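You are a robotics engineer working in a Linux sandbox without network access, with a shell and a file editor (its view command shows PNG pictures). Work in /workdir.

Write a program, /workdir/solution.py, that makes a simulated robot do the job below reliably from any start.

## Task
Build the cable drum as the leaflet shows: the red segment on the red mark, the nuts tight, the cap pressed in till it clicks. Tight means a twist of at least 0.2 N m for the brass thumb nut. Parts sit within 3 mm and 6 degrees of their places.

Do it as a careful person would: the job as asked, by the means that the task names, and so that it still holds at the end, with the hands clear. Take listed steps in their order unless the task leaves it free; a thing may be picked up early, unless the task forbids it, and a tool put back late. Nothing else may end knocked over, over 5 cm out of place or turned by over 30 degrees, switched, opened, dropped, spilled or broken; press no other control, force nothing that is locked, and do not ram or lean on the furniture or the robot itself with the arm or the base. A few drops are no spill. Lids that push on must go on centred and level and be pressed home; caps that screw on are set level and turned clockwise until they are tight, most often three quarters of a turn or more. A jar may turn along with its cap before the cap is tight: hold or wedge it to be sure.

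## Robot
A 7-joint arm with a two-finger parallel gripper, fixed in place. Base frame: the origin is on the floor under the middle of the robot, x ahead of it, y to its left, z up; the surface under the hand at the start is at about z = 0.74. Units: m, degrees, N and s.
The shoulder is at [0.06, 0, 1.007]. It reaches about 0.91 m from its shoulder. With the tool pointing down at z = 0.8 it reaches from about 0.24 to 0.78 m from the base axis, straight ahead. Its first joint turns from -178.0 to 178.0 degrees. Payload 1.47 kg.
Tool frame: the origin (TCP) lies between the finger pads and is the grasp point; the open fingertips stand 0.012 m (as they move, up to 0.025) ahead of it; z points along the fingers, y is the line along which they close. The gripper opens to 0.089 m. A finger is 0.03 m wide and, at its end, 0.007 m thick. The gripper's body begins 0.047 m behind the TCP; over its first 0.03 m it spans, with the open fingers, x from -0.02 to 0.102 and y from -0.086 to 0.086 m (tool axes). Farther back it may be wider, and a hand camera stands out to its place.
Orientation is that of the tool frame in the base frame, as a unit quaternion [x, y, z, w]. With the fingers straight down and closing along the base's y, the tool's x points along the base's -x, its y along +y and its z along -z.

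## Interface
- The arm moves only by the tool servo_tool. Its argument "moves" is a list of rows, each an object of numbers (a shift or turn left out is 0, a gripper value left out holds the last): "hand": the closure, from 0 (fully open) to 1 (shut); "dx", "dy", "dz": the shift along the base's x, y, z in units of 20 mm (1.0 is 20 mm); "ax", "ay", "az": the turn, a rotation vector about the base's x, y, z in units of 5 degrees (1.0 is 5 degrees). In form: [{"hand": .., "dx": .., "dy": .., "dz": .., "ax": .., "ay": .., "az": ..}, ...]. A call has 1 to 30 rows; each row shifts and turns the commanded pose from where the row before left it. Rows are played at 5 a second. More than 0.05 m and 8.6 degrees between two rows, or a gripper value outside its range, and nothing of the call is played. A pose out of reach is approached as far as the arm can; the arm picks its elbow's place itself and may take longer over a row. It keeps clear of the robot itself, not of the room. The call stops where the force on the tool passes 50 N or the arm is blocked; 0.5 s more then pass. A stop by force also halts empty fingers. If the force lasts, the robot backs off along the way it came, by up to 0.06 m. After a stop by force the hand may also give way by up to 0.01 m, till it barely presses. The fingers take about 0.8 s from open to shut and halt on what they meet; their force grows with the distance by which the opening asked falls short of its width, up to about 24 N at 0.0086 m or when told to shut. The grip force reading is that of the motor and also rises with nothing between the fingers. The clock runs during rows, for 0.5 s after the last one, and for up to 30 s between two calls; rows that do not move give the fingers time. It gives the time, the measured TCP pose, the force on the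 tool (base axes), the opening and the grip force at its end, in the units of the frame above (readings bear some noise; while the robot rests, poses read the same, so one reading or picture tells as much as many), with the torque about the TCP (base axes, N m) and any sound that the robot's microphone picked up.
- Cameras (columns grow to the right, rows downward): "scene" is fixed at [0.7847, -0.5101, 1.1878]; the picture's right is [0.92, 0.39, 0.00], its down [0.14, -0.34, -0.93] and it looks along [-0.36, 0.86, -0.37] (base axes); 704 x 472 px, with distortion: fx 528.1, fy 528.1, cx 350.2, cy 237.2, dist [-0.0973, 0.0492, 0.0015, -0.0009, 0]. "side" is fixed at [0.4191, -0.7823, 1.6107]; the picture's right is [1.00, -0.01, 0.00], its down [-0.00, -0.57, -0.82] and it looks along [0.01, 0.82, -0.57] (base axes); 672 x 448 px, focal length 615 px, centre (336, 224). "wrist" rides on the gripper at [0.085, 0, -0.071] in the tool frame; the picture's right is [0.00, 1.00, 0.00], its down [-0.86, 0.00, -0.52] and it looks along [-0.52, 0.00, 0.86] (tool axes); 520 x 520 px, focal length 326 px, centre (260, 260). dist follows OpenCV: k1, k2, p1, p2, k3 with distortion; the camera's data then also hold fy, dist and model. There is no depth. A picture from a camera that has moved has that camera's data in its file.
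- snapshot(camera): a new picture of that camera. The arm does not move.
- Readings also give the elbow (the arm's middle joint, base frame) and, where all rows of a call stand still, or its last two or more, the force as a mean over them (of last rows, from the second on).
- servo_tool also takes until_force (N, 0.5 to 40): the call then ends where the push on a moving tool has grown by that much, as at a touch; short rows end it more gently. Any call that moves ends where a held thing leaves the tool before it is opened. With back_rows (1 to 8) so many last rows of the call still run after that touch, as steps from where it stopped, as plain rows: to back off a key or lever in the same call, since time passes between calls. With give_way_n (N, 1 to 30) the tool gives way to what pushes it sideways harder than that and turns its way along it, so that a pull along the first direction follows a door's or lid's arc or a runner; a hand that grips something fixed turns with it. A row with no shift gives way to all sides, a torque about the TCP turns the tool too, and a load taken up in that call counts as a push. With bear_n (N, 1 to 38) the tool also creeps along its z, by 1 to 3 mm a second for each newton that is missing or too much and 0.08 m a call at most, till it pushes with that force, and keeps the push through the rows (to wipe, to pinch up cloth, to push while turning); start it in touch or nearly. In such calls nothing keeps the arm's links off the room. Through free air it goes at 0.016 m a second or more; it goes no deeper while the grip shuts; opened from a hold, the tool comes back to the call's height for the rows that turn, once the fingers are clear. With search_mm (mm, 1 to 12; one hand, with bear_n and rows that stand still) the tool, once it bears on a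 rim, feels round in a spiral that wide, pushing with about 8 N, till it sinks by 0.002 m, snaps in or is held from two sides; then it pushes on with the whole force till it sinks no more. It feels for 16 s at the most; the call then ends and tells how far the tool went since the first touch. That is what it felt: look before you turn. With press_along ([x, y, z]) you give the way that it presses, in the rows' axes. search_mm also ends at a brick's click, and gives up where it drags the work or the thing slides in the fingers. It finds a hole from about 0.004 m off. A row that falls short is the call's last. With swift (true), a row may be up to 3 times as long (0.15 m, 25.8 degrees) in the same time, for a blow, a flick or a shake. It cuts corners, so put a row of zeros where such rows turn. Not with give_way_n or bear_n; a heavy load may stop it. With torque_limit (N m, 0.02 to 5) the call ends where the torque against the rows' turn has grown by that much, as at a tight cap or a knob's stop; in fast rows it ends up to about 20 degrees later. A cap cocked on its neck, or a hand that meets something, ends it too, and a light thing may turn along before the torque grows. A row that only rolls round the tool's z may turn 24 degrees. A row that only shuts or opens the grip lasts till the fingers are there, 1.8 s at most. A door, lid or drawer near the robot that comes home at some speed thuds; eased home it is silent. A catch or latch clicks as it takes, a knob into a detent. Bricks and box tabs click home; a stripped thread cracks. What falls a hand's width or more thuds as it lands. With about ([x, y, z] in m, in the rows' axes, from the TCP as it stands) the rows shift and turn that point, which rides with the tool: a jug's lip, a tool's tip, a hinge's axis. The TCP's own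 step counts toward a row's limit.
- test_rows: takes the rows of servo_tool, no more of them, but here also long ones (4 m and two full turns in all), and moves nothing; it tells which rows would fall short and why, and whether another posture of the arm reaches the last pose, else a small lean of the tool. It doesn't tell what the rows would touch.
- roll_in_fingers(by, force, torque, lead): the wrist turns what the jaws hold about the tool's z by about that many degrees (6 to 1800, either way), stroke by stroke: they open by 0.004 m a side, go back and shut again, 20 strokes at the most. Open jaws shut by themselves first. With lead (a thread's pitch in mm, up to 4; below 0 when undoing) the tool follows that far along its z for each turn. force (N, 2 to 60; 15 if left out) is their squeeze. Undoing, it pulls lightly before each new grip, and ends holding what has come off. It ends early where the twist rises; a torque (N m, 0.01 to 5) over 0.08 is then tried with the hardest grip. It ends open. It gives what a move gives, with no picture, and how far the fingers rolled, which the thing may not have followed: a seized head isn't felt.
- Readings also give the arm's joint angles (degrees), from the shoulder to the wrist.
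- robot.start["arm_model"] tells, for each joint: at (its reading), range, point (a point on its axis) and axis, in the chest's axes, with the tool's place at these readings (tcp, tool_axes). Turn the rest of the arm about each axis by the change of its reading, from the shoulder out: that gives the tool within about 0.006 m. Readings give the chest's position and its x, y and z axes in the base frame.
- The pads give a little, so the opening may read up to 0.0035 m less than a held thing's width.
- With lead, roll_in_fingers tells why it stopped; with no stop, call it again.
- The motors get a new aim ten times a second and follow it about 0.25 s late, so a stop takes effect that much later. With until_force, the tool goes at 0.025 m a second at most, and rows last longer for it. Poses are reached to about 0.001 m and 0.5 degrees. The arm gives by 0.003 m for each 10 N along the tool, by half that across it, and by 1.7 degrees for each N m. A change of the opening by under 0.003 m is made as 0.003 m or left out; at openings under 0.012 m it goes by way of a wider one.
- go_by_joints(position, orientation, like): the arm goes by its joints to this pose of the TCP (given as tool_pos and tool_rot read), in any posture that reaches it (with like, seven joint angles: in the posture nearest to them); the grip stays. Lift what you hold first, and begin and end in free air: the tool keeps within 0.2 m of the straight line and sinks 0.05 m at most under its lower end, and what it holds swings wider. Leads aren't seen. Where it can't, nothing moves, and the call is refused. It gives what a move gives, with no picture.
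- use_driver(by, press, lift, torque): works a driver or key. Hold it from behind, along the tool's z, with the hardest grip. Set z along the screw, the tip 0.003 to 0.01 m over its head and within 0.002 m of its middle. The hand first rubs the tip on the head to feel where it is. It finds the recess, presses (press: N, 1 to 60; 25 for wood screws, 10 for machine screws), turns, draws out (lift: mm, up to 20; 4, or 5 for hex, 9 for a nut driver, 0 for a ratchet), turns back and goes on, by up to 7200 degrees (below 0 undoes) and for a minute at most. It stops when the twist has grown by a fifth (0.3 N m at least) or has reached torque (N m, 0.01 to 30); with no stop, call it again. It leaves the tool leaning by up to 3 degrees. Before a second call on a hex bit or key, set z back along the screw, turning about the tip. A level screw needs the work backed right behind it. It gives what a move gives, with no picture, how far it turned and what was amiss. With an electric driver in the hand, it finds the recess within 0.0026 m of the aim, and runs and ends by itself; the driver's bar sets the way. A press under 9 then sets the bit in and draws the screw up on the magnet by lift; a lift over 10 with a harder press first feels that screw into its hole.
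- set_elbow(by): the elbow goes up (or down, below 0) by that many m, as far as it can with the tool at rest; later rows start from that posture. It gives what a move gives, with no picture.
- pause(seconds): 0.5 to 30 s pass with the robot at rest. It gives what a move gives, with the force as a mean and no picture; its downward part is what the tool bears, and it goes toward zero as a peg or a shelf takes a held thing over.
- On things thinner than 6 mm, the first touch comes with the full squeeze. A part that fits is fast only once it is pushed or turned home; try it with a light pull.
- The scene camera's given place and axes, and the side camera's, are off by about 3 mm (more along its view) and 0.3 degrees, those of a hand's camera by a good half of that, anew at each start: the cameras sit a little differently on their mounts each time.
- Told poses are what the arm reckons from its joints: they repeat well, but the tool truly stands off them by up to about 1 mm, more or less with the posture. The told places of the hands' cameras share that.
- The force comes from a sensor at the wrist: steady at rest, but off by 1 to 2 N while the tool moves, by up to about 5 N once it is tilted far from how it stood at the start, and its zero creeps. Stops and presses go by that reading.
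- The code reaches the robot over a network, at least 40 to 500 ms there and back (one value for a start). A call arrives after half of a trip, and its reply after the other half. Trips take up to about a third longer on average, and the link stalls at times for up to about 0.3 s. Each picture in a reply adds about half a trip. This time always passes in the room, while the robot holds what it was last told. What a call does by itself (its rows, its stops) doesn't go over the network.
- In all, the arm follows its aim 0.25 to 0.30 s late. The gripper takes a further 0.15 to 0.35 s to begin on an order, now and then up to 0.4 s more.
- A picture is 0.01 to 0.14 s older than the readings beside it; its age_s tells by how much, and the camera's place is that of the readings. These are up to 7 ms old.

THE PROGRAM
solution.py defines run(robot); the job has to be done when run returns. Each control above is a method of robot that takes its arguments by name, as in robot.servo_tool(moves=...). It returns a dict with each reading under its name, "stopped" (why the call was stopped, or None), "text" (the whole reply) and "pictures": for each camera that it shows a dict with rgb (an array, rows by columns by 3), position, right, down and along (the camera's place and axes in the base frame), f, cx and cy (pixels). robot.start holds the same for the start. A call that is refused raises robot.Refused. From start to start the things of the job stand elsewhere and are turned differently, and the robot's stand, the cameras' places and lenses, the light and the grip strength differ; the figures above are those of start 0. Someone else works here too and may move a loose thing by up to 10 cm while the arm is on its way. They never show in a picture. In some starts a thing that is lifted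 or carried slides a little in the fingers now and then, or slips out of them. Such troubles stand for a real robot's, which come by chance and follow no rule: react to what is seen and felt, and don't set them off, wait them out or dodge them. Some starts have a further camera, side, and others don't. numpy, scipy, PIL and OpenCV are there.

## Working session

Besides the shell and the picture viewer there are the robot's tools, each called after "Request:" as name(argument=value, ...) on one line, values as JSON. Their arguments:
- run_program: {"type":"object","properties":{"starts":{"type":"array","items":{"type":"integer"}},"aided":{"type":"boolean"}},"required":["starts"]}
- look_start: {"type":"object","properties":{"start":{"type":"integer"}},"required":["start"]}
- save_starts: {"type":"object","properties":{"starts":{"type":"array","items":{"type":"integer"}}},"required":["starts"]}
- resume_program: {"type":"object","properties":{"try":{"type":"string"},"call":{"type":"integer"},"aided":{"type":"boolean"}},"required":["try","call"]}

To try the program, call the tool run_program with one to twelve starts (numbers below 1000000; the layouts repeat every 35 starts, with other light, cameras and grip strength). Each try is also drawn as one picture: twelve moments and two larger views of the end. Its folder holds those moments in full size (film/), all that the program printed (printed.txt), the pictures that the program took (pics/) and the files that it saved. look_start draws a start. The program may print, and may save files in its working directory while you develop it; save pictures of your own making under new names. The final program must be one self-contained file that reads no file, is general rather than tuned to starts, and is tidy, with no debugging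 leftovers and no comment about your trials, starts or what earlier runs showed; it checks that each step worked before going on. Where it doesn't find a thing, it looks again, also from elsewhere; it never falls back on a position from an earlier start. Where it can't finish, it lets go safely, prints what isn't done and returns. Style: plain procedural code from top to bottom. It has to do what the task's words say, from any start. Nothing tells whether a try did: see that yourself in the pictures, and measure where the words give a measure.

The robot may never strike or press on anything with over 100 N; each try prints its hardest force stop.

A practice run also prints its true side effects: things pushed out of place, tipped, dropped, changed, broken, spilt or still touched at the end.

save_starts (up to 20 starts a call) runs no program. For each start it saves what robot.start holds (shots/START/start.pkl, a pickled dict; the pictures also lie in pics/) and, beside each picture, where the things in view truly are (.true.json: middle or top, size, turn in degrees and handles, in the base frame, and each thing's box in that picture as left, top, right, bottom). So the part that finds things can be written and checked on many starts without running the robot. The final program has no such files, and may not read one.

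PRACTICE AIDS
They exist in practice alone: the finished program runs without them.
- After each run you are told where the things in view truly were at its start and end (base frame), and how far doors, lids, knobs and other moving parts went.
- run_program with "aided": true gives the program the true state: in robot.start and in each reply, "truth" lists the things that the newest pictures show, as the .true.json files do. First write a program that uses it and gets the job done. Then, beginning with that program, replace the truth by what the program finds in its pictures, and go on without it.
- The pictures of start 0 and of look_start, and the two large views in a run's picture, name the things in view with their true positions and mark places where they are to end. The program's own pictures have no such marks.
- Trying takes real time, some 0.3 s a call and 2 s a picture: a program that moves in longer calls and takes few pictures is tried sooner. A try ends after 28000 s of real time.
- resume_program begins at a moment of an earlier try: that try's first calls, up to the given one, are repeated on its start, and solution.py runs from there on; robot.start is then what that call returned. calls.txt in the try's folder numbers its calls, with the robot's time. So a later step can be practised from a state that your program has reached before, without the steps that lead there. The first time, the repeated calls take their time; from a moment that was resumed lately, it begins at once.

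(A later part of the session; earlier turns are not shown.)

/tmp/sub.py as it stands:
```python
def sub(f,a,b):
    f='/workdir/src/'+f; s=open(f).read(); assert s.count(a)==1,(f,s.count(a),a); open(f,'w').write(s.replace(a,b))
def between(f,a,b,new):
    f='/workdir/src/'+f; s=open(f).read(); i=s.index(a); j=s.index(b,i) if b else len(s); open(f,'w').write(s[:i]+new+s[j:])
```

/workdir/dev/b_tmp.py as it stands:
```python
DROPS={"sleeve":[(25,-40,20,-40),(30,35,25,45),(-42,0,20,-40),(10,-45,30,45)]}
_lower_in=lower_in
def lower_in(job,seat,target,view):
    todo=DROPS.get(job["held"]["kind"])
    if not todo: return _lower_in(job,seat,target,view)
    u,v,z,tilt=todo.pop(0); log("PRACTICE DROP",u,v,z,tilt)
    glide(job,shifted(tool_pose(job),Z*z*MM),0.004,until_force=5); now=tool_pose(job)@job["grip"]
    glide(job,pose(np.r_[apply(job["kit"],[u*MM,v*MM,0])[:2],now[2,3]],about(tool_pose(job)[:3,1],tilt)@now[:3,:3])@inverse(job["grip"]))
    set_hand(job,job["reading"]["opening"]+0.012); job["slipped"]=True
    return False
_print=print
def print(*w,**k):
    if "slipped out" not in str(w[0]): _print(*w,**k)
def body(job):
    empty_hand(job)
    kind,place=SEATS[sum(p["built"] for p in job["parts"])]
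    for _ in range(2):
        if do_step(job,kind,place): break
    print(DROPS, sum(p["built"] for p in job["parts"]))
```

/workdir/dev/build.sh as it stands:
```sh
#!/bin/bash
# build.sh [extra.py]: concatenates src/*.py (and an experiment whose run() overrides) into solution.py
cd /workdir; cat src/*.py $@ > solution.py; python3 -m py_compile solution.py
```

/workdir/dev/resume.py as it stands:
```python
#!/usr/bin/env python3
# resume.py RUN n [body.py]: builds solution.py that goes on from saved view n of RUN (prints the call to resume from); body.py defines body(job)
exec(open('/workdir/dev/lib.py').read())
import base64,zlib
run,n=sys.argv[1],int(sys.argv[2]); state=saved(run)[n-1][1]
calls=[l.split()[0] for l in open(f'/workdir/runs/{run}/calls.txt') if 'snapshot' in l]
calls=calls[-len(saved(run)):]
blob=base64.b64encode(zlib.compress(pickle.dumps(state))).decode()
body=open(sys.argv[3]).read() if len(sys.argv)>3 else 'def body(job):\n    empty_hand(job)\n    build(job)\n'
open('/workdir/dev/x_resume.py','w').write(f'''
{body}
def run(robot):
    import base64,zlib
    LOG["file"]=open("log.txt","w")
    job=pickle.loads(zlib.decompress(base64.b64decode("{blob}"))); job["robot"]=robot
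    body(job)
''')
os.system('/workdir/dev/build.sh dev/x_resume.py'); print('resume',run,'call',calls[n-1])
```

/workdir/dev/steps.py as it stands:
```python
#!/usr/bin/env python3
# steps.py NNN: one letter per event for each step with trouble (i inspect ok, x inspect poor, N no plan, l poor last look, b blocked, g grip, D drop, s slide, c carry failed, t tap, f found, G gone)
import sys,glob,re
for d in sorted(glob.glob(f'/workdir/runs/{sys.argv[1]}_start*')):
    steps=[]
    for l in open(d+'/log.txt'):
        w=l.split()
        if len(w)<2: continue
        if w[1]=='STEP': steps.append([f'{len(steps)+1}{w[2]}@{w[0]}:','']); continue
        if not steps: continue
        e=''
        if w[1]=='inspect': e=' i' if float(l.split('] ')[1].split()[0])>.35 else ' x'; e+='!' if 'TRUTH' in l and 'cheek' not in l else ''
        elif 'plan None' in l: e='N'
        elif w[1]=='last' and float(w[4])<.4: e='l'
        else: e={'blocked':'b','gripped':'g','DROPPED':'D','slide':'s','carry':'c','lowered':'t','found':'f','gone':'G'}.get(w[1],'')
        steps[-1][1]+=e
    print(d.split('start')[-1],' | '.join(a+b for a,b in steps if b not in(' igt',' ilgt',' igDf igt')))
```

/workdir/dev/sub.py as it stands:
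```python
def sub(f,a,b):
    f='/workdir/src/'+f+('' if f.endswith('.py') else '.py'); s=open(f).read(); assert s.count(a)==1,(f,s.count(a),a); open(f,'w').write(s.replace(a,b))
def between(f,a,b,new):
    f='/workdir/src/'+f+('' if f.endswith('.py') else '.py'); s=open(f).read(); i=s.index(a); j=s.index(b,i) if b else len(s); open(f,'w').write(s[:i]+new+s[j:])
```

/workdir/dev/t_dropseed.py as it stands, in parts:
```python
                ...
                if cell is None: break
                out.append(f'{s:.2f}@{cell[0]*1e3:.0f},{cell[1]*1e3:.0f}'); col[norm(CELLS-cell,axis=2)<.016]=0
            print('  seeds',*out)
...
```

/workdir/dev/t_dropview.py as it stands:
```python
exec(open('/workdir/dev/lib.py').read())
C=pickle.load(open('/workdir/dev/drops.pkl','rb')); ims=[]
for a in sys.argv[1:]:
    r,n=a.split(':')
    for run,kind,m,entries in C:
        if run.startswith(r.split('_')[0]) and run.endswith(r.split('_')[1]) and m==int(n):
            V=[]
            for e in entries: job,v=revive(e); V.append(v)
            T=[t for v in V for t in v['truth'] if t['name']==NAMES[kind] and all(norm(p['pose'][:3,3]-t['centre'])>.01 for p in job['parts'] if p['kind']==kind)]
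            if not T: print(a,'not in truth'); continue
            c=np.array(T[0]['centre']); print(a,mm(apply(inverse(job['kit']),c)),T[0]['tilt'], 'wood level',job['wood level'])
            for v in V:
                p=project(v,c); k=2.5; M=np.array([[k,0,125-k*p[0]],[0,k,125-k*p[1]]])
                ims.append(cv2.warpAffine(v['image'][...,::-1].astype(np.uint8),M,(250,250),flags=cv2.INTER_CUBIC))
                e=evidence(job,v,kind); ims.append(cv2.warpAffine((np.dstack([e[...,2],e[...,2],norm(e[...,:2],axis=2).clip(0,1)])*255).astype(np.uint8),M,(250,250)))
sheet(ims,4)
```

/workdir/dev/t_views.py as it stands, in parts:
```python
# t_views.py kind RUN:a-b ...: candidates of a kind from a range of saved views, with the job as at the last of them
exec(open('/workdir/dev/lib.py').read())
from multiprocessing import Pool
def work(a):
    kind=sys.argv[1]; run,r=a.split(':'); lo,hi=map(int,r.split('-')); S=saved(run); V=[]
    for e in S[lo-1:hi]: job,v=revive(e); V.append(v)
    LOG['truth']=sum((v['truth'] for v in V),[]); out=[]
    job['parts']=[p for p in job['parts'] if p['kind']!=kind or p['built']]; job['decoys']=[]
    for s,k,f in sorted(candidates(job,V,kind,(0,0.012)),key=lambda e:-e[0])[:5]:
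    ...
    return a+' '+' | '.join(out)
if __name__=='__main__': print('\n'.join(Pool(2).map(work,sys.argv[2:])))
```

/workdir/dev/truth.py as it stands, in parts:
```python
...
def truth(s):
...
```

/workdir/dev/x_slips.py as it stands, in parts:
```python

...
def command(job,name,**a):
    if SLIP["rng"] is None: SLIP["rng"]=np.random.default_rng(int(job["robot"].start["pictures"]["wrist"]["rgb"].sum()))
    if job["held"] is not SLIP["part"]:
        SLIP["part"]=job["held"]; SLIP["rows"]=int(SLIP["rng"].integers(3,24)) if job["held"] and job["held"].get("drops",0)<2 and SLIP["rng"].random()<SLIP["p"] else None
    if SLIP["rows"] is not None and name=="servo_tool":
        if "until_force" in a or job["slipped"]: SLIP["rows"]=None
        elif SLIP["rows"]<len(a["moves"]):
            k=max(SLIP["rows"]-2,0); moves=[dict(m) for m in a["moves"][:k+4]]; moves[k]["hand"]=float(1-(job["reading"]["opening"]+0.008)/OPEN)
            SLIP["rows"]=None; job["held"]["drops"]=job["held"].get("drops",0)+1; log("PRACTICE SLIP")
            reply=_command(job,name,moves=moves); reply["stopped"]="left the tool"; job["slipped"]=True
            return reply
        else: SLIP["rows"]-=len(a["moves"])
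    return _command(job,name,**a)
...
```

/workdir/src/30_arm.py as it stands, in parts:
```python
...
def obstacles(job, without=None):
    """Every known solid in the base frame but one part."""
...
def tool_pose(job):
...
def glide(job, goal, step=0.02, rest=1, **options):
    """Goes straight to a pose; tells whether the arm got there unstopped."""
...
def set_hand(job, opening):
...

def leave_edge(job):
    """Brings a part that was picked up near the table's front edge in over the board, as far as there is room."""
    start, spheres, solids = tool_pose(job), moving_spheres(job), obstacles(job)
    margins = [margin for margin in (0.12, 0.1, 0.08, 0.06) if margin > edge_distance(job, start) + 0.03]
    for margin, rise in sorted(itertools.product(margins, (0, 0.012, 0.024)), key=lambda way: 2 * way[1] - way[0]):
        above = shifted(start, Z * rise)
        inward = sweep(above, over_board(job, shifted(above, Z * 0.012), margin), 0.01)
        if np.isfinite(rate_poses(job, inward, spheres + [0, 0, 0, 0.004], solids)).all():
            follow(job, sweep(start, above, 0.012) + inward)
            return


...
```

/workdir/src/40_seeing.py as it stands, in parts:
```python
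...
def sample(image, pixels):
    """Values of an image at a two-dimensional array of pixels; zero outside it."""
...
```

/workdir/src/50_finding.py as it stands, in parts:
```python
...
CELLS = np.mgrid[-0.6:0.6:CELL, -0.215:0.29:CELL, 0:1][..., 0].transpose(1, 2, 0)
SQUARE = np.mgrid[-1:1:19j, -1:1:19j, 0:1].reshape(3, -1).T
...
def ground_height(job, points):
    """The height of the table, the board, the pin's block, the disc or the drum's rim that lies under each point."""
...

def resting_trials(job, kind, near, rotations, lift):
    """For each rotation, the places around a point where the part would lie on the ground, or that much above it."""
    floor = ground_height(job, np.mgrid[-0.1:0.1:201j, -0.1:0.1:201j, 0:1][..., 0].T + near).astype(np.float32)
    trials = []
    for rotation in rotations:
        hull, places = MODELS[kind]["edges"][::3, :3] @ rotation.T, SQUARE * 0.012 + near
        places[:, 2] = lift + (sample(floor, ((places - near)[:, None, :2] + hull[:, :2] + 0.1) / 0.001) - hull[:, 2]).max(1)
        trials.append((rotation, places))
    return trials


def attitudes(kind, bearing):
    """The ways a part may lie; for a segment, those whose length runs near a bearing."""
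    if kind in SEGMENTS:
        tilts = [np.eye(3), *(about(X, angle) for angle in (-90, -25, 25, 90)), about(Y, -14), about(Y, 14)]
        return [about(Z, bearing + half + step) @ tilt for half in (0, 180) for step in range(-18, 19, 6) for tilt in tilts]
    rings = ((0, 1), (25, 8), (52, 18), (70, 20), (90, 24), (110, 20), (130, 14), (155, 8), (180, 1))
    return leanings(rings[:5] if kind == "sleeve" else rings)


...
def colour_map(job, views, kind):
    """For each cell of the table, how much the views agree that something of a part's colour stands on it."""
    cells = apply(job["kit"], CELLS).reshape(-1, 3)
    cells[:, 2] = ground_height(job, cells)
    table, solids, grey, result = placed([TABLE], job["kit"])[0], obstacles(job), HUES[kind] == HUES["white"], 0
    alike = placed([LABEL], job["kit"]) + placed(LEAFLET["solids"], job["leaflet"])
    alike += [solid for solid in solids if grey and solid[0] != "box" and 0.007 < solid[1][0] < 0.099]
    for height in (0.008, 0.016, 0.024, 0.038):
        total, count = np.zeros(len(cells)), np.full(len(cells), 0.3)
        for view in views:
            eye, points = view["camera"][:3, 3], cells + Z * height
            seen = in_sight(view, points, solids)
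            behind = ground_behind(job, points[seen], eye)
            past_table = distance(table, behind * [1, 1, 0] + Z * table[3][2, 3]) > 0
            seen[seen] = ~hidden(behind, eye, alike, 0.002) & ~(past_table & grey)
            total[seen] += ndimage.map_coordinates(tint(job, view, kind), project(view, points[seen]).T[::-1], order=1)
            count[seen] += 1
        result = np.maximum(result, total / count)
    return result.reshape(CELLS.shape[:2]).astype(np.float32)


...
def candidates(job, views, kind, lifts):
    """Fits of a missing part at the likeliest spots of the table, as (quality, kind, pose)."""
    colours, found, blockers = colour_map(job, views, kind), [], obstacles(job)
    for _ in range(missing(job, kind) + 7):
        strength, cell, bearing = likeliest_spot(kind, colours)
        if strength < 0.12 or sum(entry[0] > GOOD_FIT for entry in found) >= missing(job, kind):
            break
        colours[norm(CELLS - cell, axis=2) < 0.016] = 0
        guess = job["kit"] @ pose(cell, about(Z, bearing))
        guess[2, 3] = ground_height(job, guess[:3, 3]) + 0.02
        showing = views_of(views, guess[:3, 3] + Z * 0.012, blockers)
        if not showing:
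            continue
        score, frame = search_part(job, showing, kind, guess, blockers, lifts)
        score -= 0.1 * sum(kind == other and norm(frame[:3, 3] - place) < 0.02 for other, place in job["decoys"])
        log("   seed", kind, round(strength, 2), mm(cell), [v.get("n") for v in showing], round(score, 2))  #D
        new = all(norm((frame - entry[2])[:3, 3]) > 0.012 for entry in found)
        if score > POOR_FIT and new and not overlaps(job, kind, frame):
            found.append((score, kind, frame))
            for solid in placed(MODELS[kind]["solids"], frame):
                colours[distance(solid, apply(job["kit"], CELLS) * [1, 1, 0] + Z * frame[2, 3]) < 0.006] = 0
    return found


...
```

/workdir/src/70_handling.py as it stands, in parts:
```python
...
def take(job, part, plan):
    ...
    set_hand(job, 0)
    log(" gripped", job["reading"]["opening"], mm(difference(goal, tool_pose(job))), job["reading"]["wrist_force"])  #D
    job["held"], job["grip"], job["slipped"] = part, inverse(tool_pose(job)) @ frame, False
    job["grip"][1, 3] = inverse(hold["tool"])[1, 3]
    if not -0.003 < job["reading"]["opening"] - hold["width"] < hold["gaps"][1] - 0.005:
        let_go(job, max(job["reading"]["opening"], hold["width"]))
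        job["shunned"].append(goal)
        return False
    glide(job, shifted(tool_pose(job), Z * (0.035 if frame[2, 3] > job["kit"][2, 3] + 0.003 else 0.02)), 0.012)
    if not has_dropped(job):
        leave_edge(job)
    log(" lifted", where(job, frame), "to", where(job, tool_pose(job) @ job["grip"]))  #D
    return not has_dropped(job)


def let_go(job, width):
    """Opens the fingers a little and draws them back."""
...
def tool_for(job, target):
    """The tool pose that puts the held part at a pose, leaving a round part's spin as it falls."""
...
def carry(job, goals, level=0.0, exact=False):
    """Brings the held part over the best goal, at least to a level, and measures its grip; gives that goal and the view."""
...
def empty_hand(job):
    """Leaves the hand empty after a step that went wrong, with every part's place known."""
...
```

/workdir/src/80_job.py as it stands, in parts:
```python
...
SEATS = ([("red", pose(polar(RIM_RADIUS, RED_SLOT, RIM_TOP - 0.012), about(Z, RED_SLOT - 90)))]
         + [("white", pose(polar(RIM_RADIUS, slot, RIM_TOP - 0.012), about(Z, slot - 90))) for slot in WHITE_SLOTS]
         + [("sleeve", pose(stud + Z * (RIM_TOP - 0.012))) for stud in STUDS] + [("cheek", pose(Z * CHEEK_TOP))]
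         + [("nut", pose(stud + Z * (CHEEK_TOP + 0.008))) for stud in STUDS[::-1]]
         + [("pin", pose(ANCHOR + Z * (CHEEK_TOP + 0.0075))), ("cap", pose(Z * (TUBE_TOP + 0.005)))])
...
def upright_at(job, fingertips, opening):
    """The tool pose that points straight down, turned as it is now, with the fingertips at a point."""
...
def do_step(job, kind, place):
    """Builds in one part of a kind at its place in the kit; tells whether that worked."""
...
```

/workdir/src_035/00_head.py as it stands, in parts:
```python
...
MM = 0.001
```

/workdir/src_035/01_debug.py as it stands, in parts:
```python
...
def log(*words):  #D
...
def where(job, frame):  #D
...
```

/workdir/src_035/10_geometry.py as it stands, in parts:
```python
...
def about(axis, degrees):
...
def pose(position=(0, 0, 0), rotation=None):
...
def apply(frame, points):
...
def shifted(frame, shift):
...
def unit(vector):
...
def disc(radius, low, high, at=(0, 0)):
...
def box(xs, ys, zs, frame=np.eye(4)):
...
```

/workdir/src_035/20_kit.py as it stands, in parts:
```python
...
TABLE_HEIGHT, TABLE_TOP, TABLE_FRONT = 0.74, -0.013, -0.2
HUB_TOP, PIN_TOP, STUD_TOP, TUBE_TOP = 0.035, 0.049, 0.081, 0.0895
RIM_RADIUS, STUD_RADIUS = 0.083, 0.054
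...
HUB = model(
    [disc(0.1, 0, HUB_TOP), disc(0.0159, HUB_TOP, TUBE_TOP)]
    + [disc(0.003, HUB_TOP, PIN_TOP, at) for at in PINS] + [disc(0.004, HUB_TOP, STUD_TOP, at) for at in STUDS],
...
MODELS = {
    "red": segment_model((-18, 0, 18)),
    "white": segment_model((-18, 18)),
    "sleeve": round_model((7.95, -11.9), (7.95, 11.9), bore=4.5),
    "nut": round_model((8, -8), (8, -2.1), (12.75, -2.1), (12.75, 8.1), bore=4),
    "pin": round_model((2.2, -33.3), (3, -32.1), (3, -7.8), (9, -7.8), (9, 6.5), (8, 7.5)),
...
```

View /workdir/view/a.png

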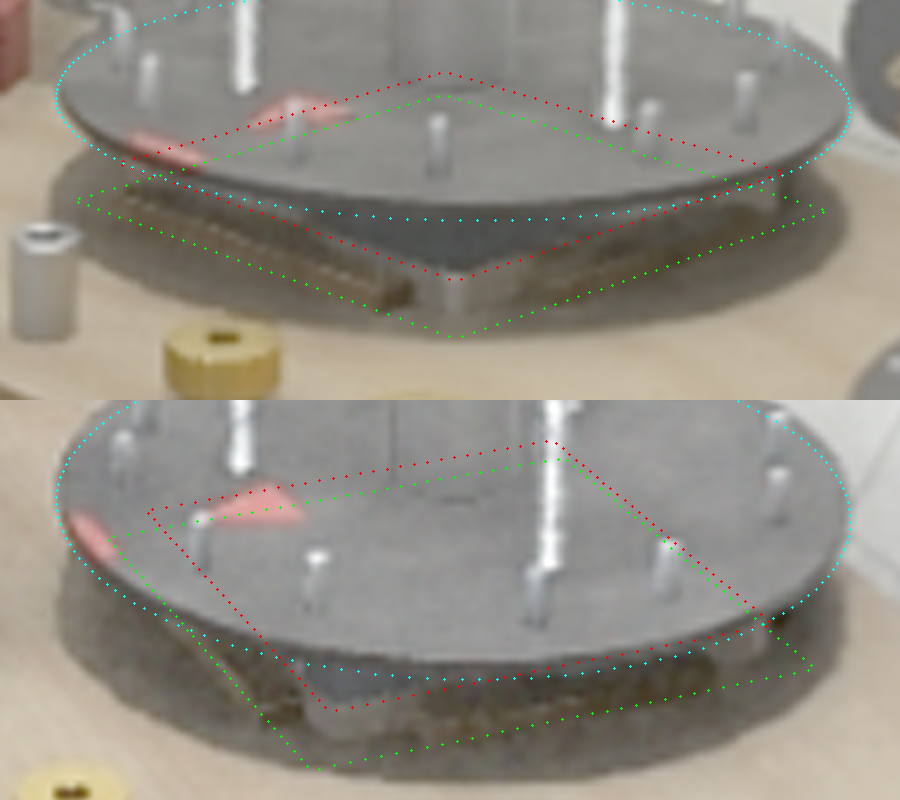

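```bash
cd /workdir && cp -r src src_039 && python3 - <<'E'
exec(open('dev/sub.py').read())
sub('20_kit','HUB_TOP, PIN_TOP, STUD_TOP, TUBE_TOP = 0.035, 0.049, 0.081, 0.0895','HUB_UNDERSIDE, HUB_TOP, PIN_TOP, STUD_TOP, TUBE_TOP = 0.03, 0.035, 0.049, 0.081, 0.0895')
sub('20_kit','[disc(0.1, 0, HUB_TOP), disc(0.0159, HUB_TOP, TUBE_TOP)]','[box((-0.068, 0.068), (-0.068, 0.068), (0, 0.012)), disc(0.1, HUB_UNDERSIDE, HUB_TOP), disc(0.0159, 0, TUBE_TOP)]')
between('50_finding','def resting_trials','def attitudes','''def resting_trials(job, kind, near, rotations, lift):
    """For each rotation, the places around a point where the part would lie on the ground, or that much above it."""
    ground = ground_height(job, np.mgrid[-0.1:0.1:201j, -0.1:0.1:201j, 0:1][..., 0].T + near)
    board, trials = job["kit"][2, 3], []
    over_hub, under_hub = np.float32([ground, np.where(ground > board + HUB_UNDERSIDE, board, ground)])
    for rotation in rotations:
        hull, places = MODELS[kind]["edges"][::3, :3] @ rotation.T, SQUARE * 0.012 + near
        floor = under_hub if max(near[2] - board, np.ptp(hull[:, 2])) < HUB_UNDERSIDE else over_hub
        places[:, 2] = lift + (sample(floor, ((places - near)[:, None, :2] + hull[:, :2] + 0.1) / 0.001) - hull[:, 2]).max(1)
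        trials.append((rotation, places))
    return trials


''')
sub('50_finding','if grey and solid[0] != "box" and 0.007 < solid[1][0] < 0.099]','if grey and 0.007 < solid[1][0] < 0.099]')
sub('30_arm','def leave_edge(job):','''def leave_hub(job):
    """Draws a part that was gripped with one end under the hub's disc out from there."""
    body = apply(tool_pose(job) @ job["grip"], MODELS[job["held"]["kind"]]["edges"][:, :3]) - job["kit"][:3, 3]
    innermost = min(body[body[:, 2] < HUB_UNDERSIDE - 0.002] * [1, 1, 0], key=norm, default=X)
    if norm(innermost) < 0.103:
        glide(job, shifted(tool_pose(job), unit(innermost) * 0.109 - innermost + Z * 0.002), 0.005, until_force=10)


def leave_edge(job):''')
sub('70_handling','''    glide(job, shifted(tool_pose(job), Z * (0.035 if''','''    leave_hub(job)
    glide(job, shifted(tool_pose(job), Z * (0.035 if''')
E
grep -n "PIN_BLOCK" src/*.py | cut -c1-140; grep -n "found white 0.55" -B12 runs/039_start376/log.txt | head -8 | cut -c1-100
time OMP_NUM_THREADS=1 python3 dev/t_views.py white 039_start376:24-25 039_start376:86-96 039_start376:97-98 039_start376:111-112 039_start376:136-157
```

```text
src/20_kit.py:30:PIN_BLOCK = box((0.322, 0.348), (-0.151, -0.125), (0, 0.028))
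src/20_kit.py:39:FURNITURE = [BOARD, TABLE, PIN_BLOCK, *CHEEK_STAND, *PEGS, *WALLS]
src/50_finding.py:89:    for shape, size, height, frame in placed([BOARD, PIN_BLOCK], job["kit"]) + discs + rims:
src/50_finding.py:91:        inside = (flat_distance(shape, size, x, y) < -0.0015) & ((size != PIN_BLOCK[1]) | (np.hypot(x, y) > 0.005))
156-668    seed white 0.21 [333.0 -179.0 0.0] [84, 85] 0.11
157-668    seed white 0.21 [333.0 -179.0 0.0] [84, 85] 0.11
158-668    seed white 0.21 [333.0 -179.0 0.0] [84, 85] 0.11
159-668    seed white 0.21 [333.0 -179.0 0.0] [84, 85] 0.11
160-736    seed white 0.57 [-117.0 67.0 0.0] [86] 0.55
161-736    seed white 0.48 [-213.0 115.0 0.0] [86, 87] 0.35
162-736    seed white 0.4 [-267.0 121.0 0.0] [86, 87] 0.17
163-736    seed white 0.38 [-240.0 148.0 0.0] [86, 87] 0.16
039_start376:24-25 T 0.74 [-306.9 3.2 14.5] | T 0.70 [-190.3 -110.8 12.1] | T 0.59 [-374.4 121.8 7.5] | false 0.57 [-350.6 119.2 19.6] | false 0.43 [-408.8 124.7 -1.1]
039_start376:86-96 T 0.53 [-112.6 65.2 12.1] | false 0.35 [-138.7 95.7 24.5]
039_start376:97-98 false 0.35 [-119.7 73.6 13.8] | false 0.27 [6.6 85.2 24.0]
039_start376:111-112 T 0.51 [-114.7 65.0 12.0] | false 0.25 [-46.4 100.3 83.1]
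039_start376:136-157 T 0.53 [-114.4 65.2 12.2]
real	1m17.451s
user	2m2.436s
sys	0m0.445s
```

```bash
cd /workdir && python3 dev/t_drops.py make 028 029 030 032 033 035 037 038 039 && time OMP_NUM_THREADS=1 python3 dev/t_drops.py test; cat dev/t_find.py | head -40
```

```text
114
028 124 white 75 true None false None
032 169 pin 33 true None false 0.61 0.45 [0.3 -83.3 71.1] tilt 180 yaw 45
033 301 sleeve 75 true 0.50 0.61 false 0.41 0.39 [-199.4 -38.6 20.2] tilt 90 yaw 171
033 301 nut 106 true 0.39 0.68 false 0.27 0.33 [225.4 -0.2 20.5] tilt 72 yaw -114
033 301 nut 122 true 0.49 0.76 false 0.51 0.46 [-1.8 -61.7 88.3] tilt 59 yaw 56
033 307 white 64 true None false 0.66 0.62 [-115.5 -76.3 24.1] tilt 84 yaw -5
033 319 sleeve 70 true 0.52 0.74 false 0.68 0.34 [-124.2 -77.5 13.7] tilt 52 yaw 97
033 326 sleeve 93 true 0.37 0.67 false 0.29 0.85 [97.5 106.2 24.7] tilt 64 yaw 179
033 326 sleeve 118 true 0.48 0.76 false 0.45 0.75 [-488.5 76.9 6.2] tilt 88 yaw 171
035 319 sleeve 33 true None false 0.34 0.66 [-22.6 14.3 54.8] tilt 86 yaw 150
035 319 sleeve 220 true 0.47 0.73 false None
035 319 sleeve 412 true None false None
037 319 sleeve 5 true 0.48 0.76 false 0.32 0.76 [131.8 118.5 -2.6] tilt 69 yaw 178
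037 319 sleeve 34 true 0.35 0.68 false 0.22 0.54 [11.2 -58.5 42.9] tilt 90 yaw -165
037 319 sleeve 62 true 0.33 0.59 false 0.22 0.57 [-66.4 95.8 21.7] tilt 75 yaw -143
038 319 sleeve 39 true 0.42 0.65 false 0.21 0.47 [-34.0 -53.9 62.7] tilt 90 yaw 170
038 319 sleeve 91 true 0.43 0.59 false 0.24 0.47 [140.1 117.4 -2.9] tilt 76 yaw 180
038 319 sleeve 144 true 0.23 0.77 false 0.32 0.78 [108.3 118.5 -2.7] tilt 70 yaw 179
039 357 nut 110 true 0.49 0.74 false 0.44 0.68 [-450.4 -205.2 -0.3] tilt 90 yaw 24
039 369 white 52 true None false 0.33 0.47 [-150.8 -176.4 10.4] tilt 90 yaw -1
039 376 white 24 true None false None
039 383 sleeve 60 true None false 0.21 0.39 [20.6 -61.1 48.6] tilt 55 yaw -76
92 of 114
exec(open('/workdir/dev/lib.py').read())
from truth import truth
DEBUG='-d' in sys.argv
SS=[int(a) for a in sys.argv[1:] if a.isdigit()] or list(DATA.runs())
def centre(p):
    return apply(p['pose'],{'red':(0,-.0045,0),'white':(0,-.0045,0),'pin':(0,0,-.013),'cap':(0,0,-.005)}.get(p['kind'],(0,0,0)))
ims=[]
for s in SS:
    job,V,st=offline(s); calibrate(job,[v for v in V if v['tag']=='hub']); t0=time.time()
    for v in V: v['camera']=v['told']@job['mount']
    S=[v for v in V if v['tag']=='survey']+V[:1]
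    job['parts']=[dict(kind='cheek',pose=job['kit']@pose((.255,0,.013)))]
    measure_wood(job,S)
    find_parts(job,S)
    C=[v for v in V if v['tag'].startswith('close')]
    for a,b in zip(C[::2],C[1::2]):
        p=min([p for p in job['parts'] if p['kind']==KIND[a['tag'][6:]]],key=lambda p:norm(project(a,p['pose'][:3,3])-[260,227]))
        p['score'],p['pose']=search_part(job,[a,b],p['kind'],p['pose'][:3,3],.012,attitudes(p['kind']),obstacles(job,p)); p['close']=[a,b]
    T=[t for v in S[::-1] for t in v['truth']]+truth(s); out=[]
    for p in job['parts'][1:]:
        c=centre(p); t=min([t for t in T if KIND.get(t['name'])==p['kind']],key=lambda t:norm(t['centre']-c))
        tilt=angle_between(p['pose'][:3,2],Z); e=norm(t['centre']-c-[0,0,.001])*1e3
        sym=p['kind'] in('red','white','sleeve'); et=abs(min(tilt,180-tilt)-min(t['tilt'],180-t['tilt'])) if sym else abs(tilt-t['tilt'])
        bad=e>3.5 or et>10
        out.append(f"{p['kind'][0].upper() if 'close' in p else p['kind'][0]}{p['score']*100:.0f}"+(f"!(e{e:.0f} t{tilt:.0f}/{t['tilt']})" if bad else ''))
        if bad or p['score']<.3:
            for v in p.get('close') or (views_of(S,p['pose'][:3,3],[])*2)[:2]: ims.append(draw(v,[(MODELS[p['kind']],p['pose'])],size=180,margin=14)); cv2.putText(ims[-1],f"{s}{p['kind']}",(2,14),0,.5,(0,255,255))
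    print(s,len(out),' '.join(out),f'{time.time()-t0:.0f}s',flush=True)
if ims: sheet(ims[:48],8)
real	3m34.179s
user	6m52.419s
sys	0m0.300s
```

```bash
cd /workdir && python3 dev/steps.py 039 2>&1 | cut -c1-200 | head -50; python3 dev/t_dropview.py 039_383:60 033_307:64 039_376:24
```

```text
351 1red@58: igcDf igt | 12nut@654: x!f iNgcDf igt | 13nut@896: iNg igcDf igt | 15cap@1146: igDf igDf igt
357 2white@138: i!gt | 3white@187: igc igt | 4white@296: igcDf igcDf igt | 5white@425: igcDf igt | 7sleeve@580: igtt | 8sleeve@628: igcDf igt | 9sleeve@713: x!f igt | 13nut@1071: iNgcDf iNg igt | 15ca
364 2white@133: il igt | 5white@302: igcDf igt | 6white@376: x!f igt | 9sleeve@546: iNg igcDf igtt | 12nut@849: iNg iNg iNg iNg iGfgt
369 1red@69: igcDf igt | 3white@225: igcDf igt | 4white@315: i!gt | 5white@356: iNgDf igt | 6white@584: i!f x!f i!f i!f i!Gf x!f i!Gf i!Gf x!
376 2white@143: i!gcDf i!gt | 4white@367: igcDGff igt | 6white@658: x!f i!lf i!l
383 1red@57: i!gt | 2white@126: i!gt | 5white@256: i!gt | 6white@299: i!gcDf igt | 7sleeve@366: igtt | 8sleeve@411: igcDf igt | 9sleeve@546: igttt | 11nut@632: igtt | 13nut@918: i igt
039_383:60 [3.4 -78.2 71.0] 0 wood level 121.333336
033_307:64 [-106.9 -76.9 16.2] 90 wood level 141.66667
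039_376:24 [-110.3 67.4 12.3] 0 wood level 133.33333
```

View /workdir/view/a.png

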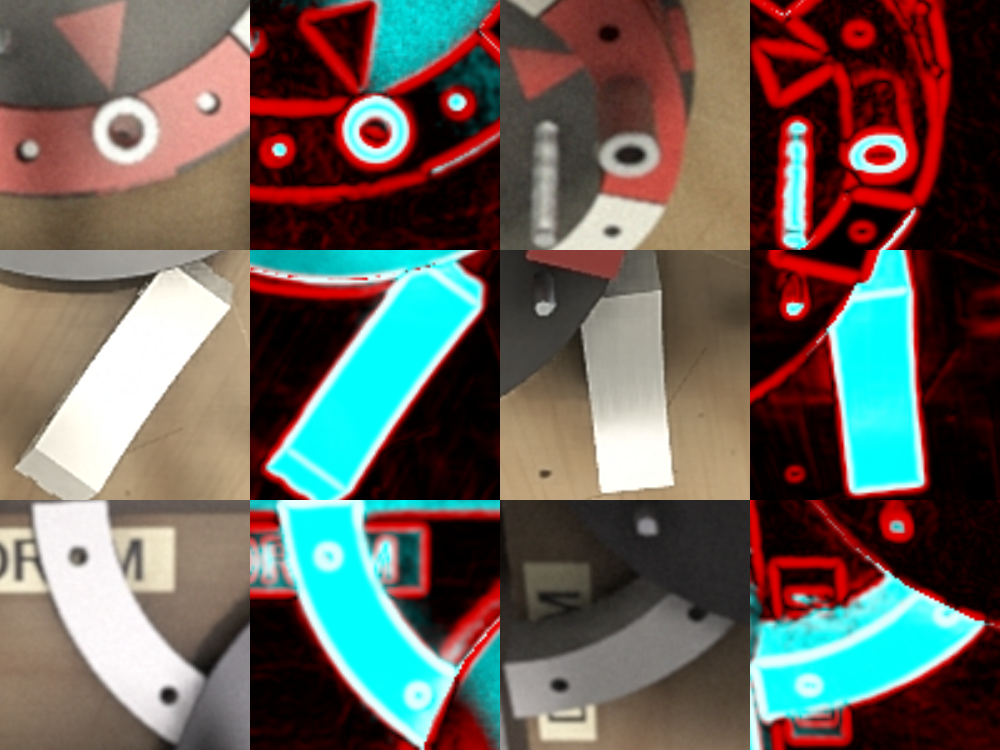

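```bash
cd /workdir && python3 - <<'E'
exec(open('dev/sub.py').read())
sub('50_finding','''    alike += [solid for solid in solids if grey and 0.007 < solid[1][0] < 0.099]
''','''    red = next((part for part in job["parts"] if part["kind"] == "red" and part["built"]), None)
    alike += [solid for solid in obstacles(job, red) if grey and 0.007 < solid[1][0] < 0.099]
''')
E
sed -i "s/out.append(f'{s:.2f}@{cell\[0\]\*1e3:.0f},{cell\[1\]\*1e3:.0f}')/out.append(f'{s:.2f}@{cell[0]*1e3:.0f},{cell[1]*1e3:.0f}b{b}')/" dev/t_dropseed.py; python3 dev/t_dropseed.py 039_383:60 033_319:70 033_307:64 039_376:24
```

```text
039_383:60 [3.4 -78.2 71.0] 0
  seeds 0.66@3,-80b0 0.53@36,-50b0 0.50@30,-26b0 0.41@63,-14b0 0.40@15,-59b0 0.38@51,-35b0 0.29@24,-5b0 0.29@9,-35b0 0.27@-30,-47b0 0.26@60,10b0
  at truth 2 0.63 [3.5 -78.7 70.9] tilt 0 yaw 45 ex 0.72 edge 0.81 False
033_319:70 [-37.4 -76.4 70.9] 0
  seeds 0.63@-39,-80b0 0.52@-57,-95b0 0.47@-138,-77b0 0.43@-114,-80b0 0.32@-93,-80b0 0.32@27,-71b0 0.28@30,-23b0 0.26@-18,-77b0 0.21@51,64b0 0.21@36,-47b0
  at truth 2 0.52 [-38.1 -77.6 70.8] tilt 0 yaw 45 ex 0.74 edge 0.73 False
033_307:64 [-106.9 -76.9 16.2] 90
  seeds 0.83@-111,-77b0 0.62@-57,-80b0 0.54@-114,-77b0 0.50@-114,-77b0 0.50@-114,-77b0 0.50@-114,-77b0 0.50@-114,-77b0 0.50@-114,-77b0 0.50@-114,-77b0 0.50@-114,-77b0
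  at truth 2 0.16 [-111.8 -81.4 33.7] tilt 13 yaw 20 ex 0.12 edge 0.11 False
039_376:24 [-110.3 67.4 12.3] 0
  seeds 0.68@-93,58b0 0.51@-117,76b90 0.49@-3,103b0 0.48@-111,103b0 0.42@-84,52b15 0.37@-48,76b75 0.35@-57,103b0 0.35@51,103b0 0.34@-129,76b105 0.33@-84,46b0
  at truth 2 0.15 [-115.0 56.0 12.0] tilt 0 yaw -118 ex 0.16 edge 0.09 False
```

```bash
cd /workdir && python3 - <<'E'
exec(open('dev/sub.py').read())
sub('50_finding','''        colours[norm(CELLS - cell, axis=2) < 0.016] = 0
''','''        apart = norm(CELLS - cell, axis=2)
        colours[apart < 0.016] = 0
        colours[apart < 0.04] *= 0.8
''')
open('/workdir/dev/b_tmp.py','w').write('''
_build_in=build_in; TODO=[(-95,-45,60),(-100,0,10),(-80,-78,-40),(-40,-102,-15)]
def build_in(job,seat):
    if not TODO: return _build_in(job,seat)
    u,v,yaw=TODO.pop(0); log("PRACTICE PUT",u,v,yaw); out=unit([u,v,0])*0.045
    goals=[(job["kit"]@pose(np.array([u,v,14])*MM+out,about(Z,yaw+h)),0) for h in (0,180)]
    target,_=carry(job,goals)
    if target is None: log("no put"); return _build_in(job,seat) if not TODO else build_in(job,seat)
    glide(job,tool_for(job,target),.004,until_force=5); part=job["held"]; let_go(job,job["reading"]["opening"]); set_hand(job,0)
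    w=job["kit"][:3,:3]@unit(out); body=apply(part["pose"],MODELS["white"]["edges"][:,:3]); c=part["pose"][:3,3]
    goal=upright_at(job,c+Z*.012,0)
    glide(job,shifted(goal,Z*.02)); glide(job,shifted(goal,-Z*.01),.003,until_force=4); glide(job,shifted(tool_pose(job),-w*.03),.003,bear_n=6)
    glide(job,shifted(tool_pose(job),w*.004+Z*.004)); glide(job,shifted(tool_pose(job),w*.01+Z*.06))
    job["held"]=part; job["slipped"]=True
    return False
_print=print
def print(*w,**k):
    if "slipped out" not in str(w[0]): _print(*w,**k)
def body(job):
    empty_hand(job)
    kind,place=SEATS[sum(p["built"] for p in job["parts"])]
    for _ in range(2):
        if do_step(job,kind,place): break
    print(TODO, sum(p["built"] for p in job["parts"]))
''')
E
python3 dev/resume.py 039_start376 84 dev/b_tmp.py
```

```text
resume 039_start376 call 261
```

Request:
resume_program(try="039_start376", call=261, aided=true)

```text
start 376: the program ran to its end; ended at 1056 s after 152 calls; force stops 0; side effects: none; picture: runs/040_start376/film.png
truly, at the start (base frame, m): red rim segment middle [0.39, 0.326, 0.765], turned -43.0 degrees; white rim segment middle [0.33, 0.426, 0.765], turned -142.0 degrees; white rim segment middle [0.447, 0.383, 0.765], turned -47.0 degrees; white rim segment middle [0.361, 0.559, 0.761], turned 100.0 degrees; white rim segment middle [0.333, 0.27, 0.765], turned -44.0 degrees; white rim segment middle [0.208, 0.394, 0.765], turned -88.0 degrees; top drum cheek middle [0.723, 0.03, 0.771], turned -45.0 degrees; spacer sleeve middle [0.374, 0.183, 0.766], turned -45.0 degrees; spacer sleeve middle [0.411, 0.146, 0.766], turned -45.0 degrees; spacer sleeve middle [0.585, -0.019, 0.766], turned -64.0 degrees; anchor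 pin middle [0.682, -0.125, 0.776], turned -45.0 degrees; brass thumb nut middle [0.455, 0.12, 0.761], turned -135.0 degrees; brass thumb nut middle [0.475, 0.026, 0.752], turned -44.0 degrees; brass thumb nut middle [0.567, -0.064, 0.751], turned -54.0 degrees; shaft cap middle [0.643, -0.096, 0.763], turned -142.0 degrees; drum hub middle [0.542, 0.21, 0.798], turned -45.0 degrees
truly, at the end (base frame, m): red rim segment middle [0.487, 0.154, 0.799], turned -45.0 degrees; white rim segment middle [0.618, 0.189, 0.799], turned 76.0 degrees; white rim segment middle [0.467, 0.23, 0.799], turned -106.0 degrees; white rim segment middle [0.563, 0.134, 0.799], turned 15.0 degrees; white rim segment middle [0.598, 0.265, 0.799], turned 135.0 degrees; white rim segment middle [0.522, 0.286, 0.799], turned -165.0 degrees; top drum cheek middle [0.723, 0.03, 0.771], turned -45.0 degrees; spacer sleeve middle [0.375, 0.183, 0.766], turned -45.0 degrees; spacer sleeve middle [0.411, 0.146, 0.766], turned -45.0 degrees; spacer sleeve middle [0.585, -0.019, 0.766], turned -64.0 degrees; anchor pin middle [0.682, -0.125, 0.776], turned -45.0 degrees; brass thumb nut middle [0.455, 0.12, 0.761], turned -135.0 degrees; brass thumb nut middle [0.475, 0.026, 0.752], turned -44.0 degrees; brass thumb nut middle [0.567, -0.064, 0.751], turned -54.0 degrees; shaft cap middle [0.643, -0.096, 0.763], turned -142.0 degrees; drum hub middle [0.542, 0.21, 0.798], turned -45.0 degrees
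[] 6
```

```bash
cd /workdir && grep -vE "seed" runs/040_start376/log.txt | cut -c1-150 | head -90
```

```text
673  inspect white [1, 2, 3] 0.14 [328.8 -177.5 10.3] tilt 94 yaw -0 moved [1.4 1.0 1.1] TRUTH [-86.8 281.8 40.3] tilt 0 vs 94
741   found white 0.54 [-112.7 65.0 12.1] tilt 5 yaw 122 TRUTH [-1.1 1.0 -0.5] tilt 0 vs 5
762  inspect white [15, 16] 0.52 [-114.7 65.1 12.2] tilt 0 yaw 123 moved [-1.4 1.5 0.1] 
762  plan (0.39, 'w24 t0 c0.0 g16', '[-71.2 -41.1 67.0] tilt 180 yaw 120')
786  last look 17 0.7 [0.3 -0.2 0.9 | 0.0 -0.0 0.3] 
792  gripped 0.0239 [-0.5 0.4 0.2 | 0.1 -0.1 -0.1] [1.1, -0.7, 0.0]
796  lifted [-114.4 65.1 13.1] tilt 0 yaw 123 to [-130.5 73.8 50.2] tilt 0 yaw 123
796 PRACTICE PUT -95 -45 60
799   grip 18 0.71 [0.2 -0.5 0.2 | 0.1 0.0 -0.1] 
810       call 51   F [1.2, -0.4, 0.5] {'stopped': 'row 10: touch'}
813       call 52  {'bear_n': 6} F [-1.7, -0.2, 7.7] {}
816  DROPPED [-121.1 -57.0 109.5] tilt 180 yaw 60
826   found white 0.59 [-111.2 -52.5 12.1] tilt 0 yaw 60 
845  inspect white [21, 22] 0.56 [-111.3 -52.7 12.1] tilt 0 yaw 60 moved [-0.2 -0.1 0.0] 
845  plan (1.45, 'w24 t0 c0.9 g16', '[-65.6 -49.5 72.0] tilt 180 yaw 127')
853  last look 23 0.71 [0.1 -0.2 0.3 | -0.0 0.0 -0.0] 
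859  gripped 0.0232 [0.2 0.8 0.2 | -0.3 0.3 0.0] [1.1, -0.8, 0.0]
862  lifted [-111.0 -52.8 12.4] tilt 0 yaw 60 to [-135.5 -62.9 50.3] tilt 0 yaw 60
862 PRACTICE PUT -100 0 10
862    travel failed False [38.0 60.3 -21.3 | -0.0 -0.0 -50.3] [20.5, 3.8, 17.2, 138.4, -1.7, 37.6, 16.8] [ 41.  17.   0. 124.  -0.  38.  69.]
868       call 77 go_by_joints  F [1.1, -0.9, -0.4] {}
872   grip 24 0.7 [0.3 -0.9 -0.7 | 0.0 -0.2 0.1] 
882       call 85   F [1.0, -0.9, 0.7] {'stopped': 'row 10: touch'}
886       call 86  {'bear_n': 6} F [-2.3, 1.4, 6.5] {}
889  DROPPED [-129.2 -0.7 109.1] tilt 180 yaw 17
955       call 112 go_by_joints  F [0.7, -0.6, 0.6] {}
966   found white 0.5 [-117.8 1.2 12.1] tilt 4 yaw 10 TRUTH [-0.3 0.3 -0.3] tilt 0 vs 4
990  inspect white [38, 39] 0.6 [-118.4 1.8 12.1] tilt 0 yaw 10 moved [-0.0 0.9 0.0] 
990  plan (0.86, 'w24 t7 c0.2 g16', '[-70.0 -43.2 66.9] tilt 173 yaw 120')
1000  last look 40 0.71 [-0.2 0.1 0.9 | 0.0 0.0 -0.2] 
1006  gripped 0.0239 [0.0 -0.4 -0.2 | -0.1 -0.1 -0.0] [0.7, -1.0, 0.2]
1010  lifted [-118.6 1.7 13.0] tilt 0 yaw 10 to [-154.1 6.9 49.6] tilt 0 yaw 10
1010 PRACTICE PUT -80 -78 -40
1013    travel failed True [-1.1 -0.8 -6.5 | 0.4 -0.3 0.4] [42.2, 4.0, -6.3, 141.0, -8.8, 39.3, 128.3] [ 36.   4.   0. 142. -10.  37. 129.]
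1018       call 136 go_by_joints  F [0.7, -1.0, -0.4] {}
1022    travel failed True [-1.1 -2.4 -5.5 | 0.1 0.2 -0.3] [33.1, 4.0, 2.9, 141.4, -10.1, 38.5, 128.9] [ 36.   4.   0. 142. -10.  37. 129.]
1026       call 139 go_by_joints  F [0.9, -1.0, -0.5] {}
1030    travel failed True [-0.7 -2.7 -4.7 | 0.3 -0.1 0.3] [32.9, 4.3, 3.1, 141.1, -10.0, 38.9, 129.4] [ 36.   4.   0. 142. -10.  37. 129.]
1030   carry failed False
1030 no put
1030 PRACTICE PUT -40 -102 -15
1030   carry failed True
1030 no put
1036    travel failed True [1.7 2.0 4.2 | 0.0 0.2 0.2] [20.9, 5.9, 7.1, 133.5, 7.2, 36.0, -52.6] [ 28.   6.   0. 133.   8.  37. -53.]
1040       call 143 go_by_joints  F [0.6, -0.9, -0.1] {}
1044   grip 41 0.35 [0.0 -0.3 0.1 | 0.0 0.0 -0.0] TRUTH [-0.1 0.1 -0.5] tilt 6 vs 0
1044   slid 41 0.74 [1.1 -0.3 -1.7 | -0.2 6.9 -0.3] 
1046   grip 42 0.71 [-0.1 0.3 0.0 | -0.1 -0.2 0.0] 
1051   lowered [0.1 0.1 1.0 | 0.5 -0.1 -0.0] [-2.2, 0.2, 4.4]
1055   seated [43] 0.69 [-0.0 -0.3 0.1 | -0.0 0.0 -0.2] 
```

```bash
cd /workdir; sed -i 's/if "until_force" in a or job\["slipped"\]: SLIP\["rows"\]=None/if "until_force" in a or job["slipped"]: SLIP["rows"]=None\n        elif edge_distance(job,tool_pose(job))<0.03: pass/; s/"p":0.3/"p":0.35/' dev/x_slips.py; dev/build.sh dev/x_slips.py; awk 'length>130 && !/#D$/' src/*.py
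```

```text
(no output)
```

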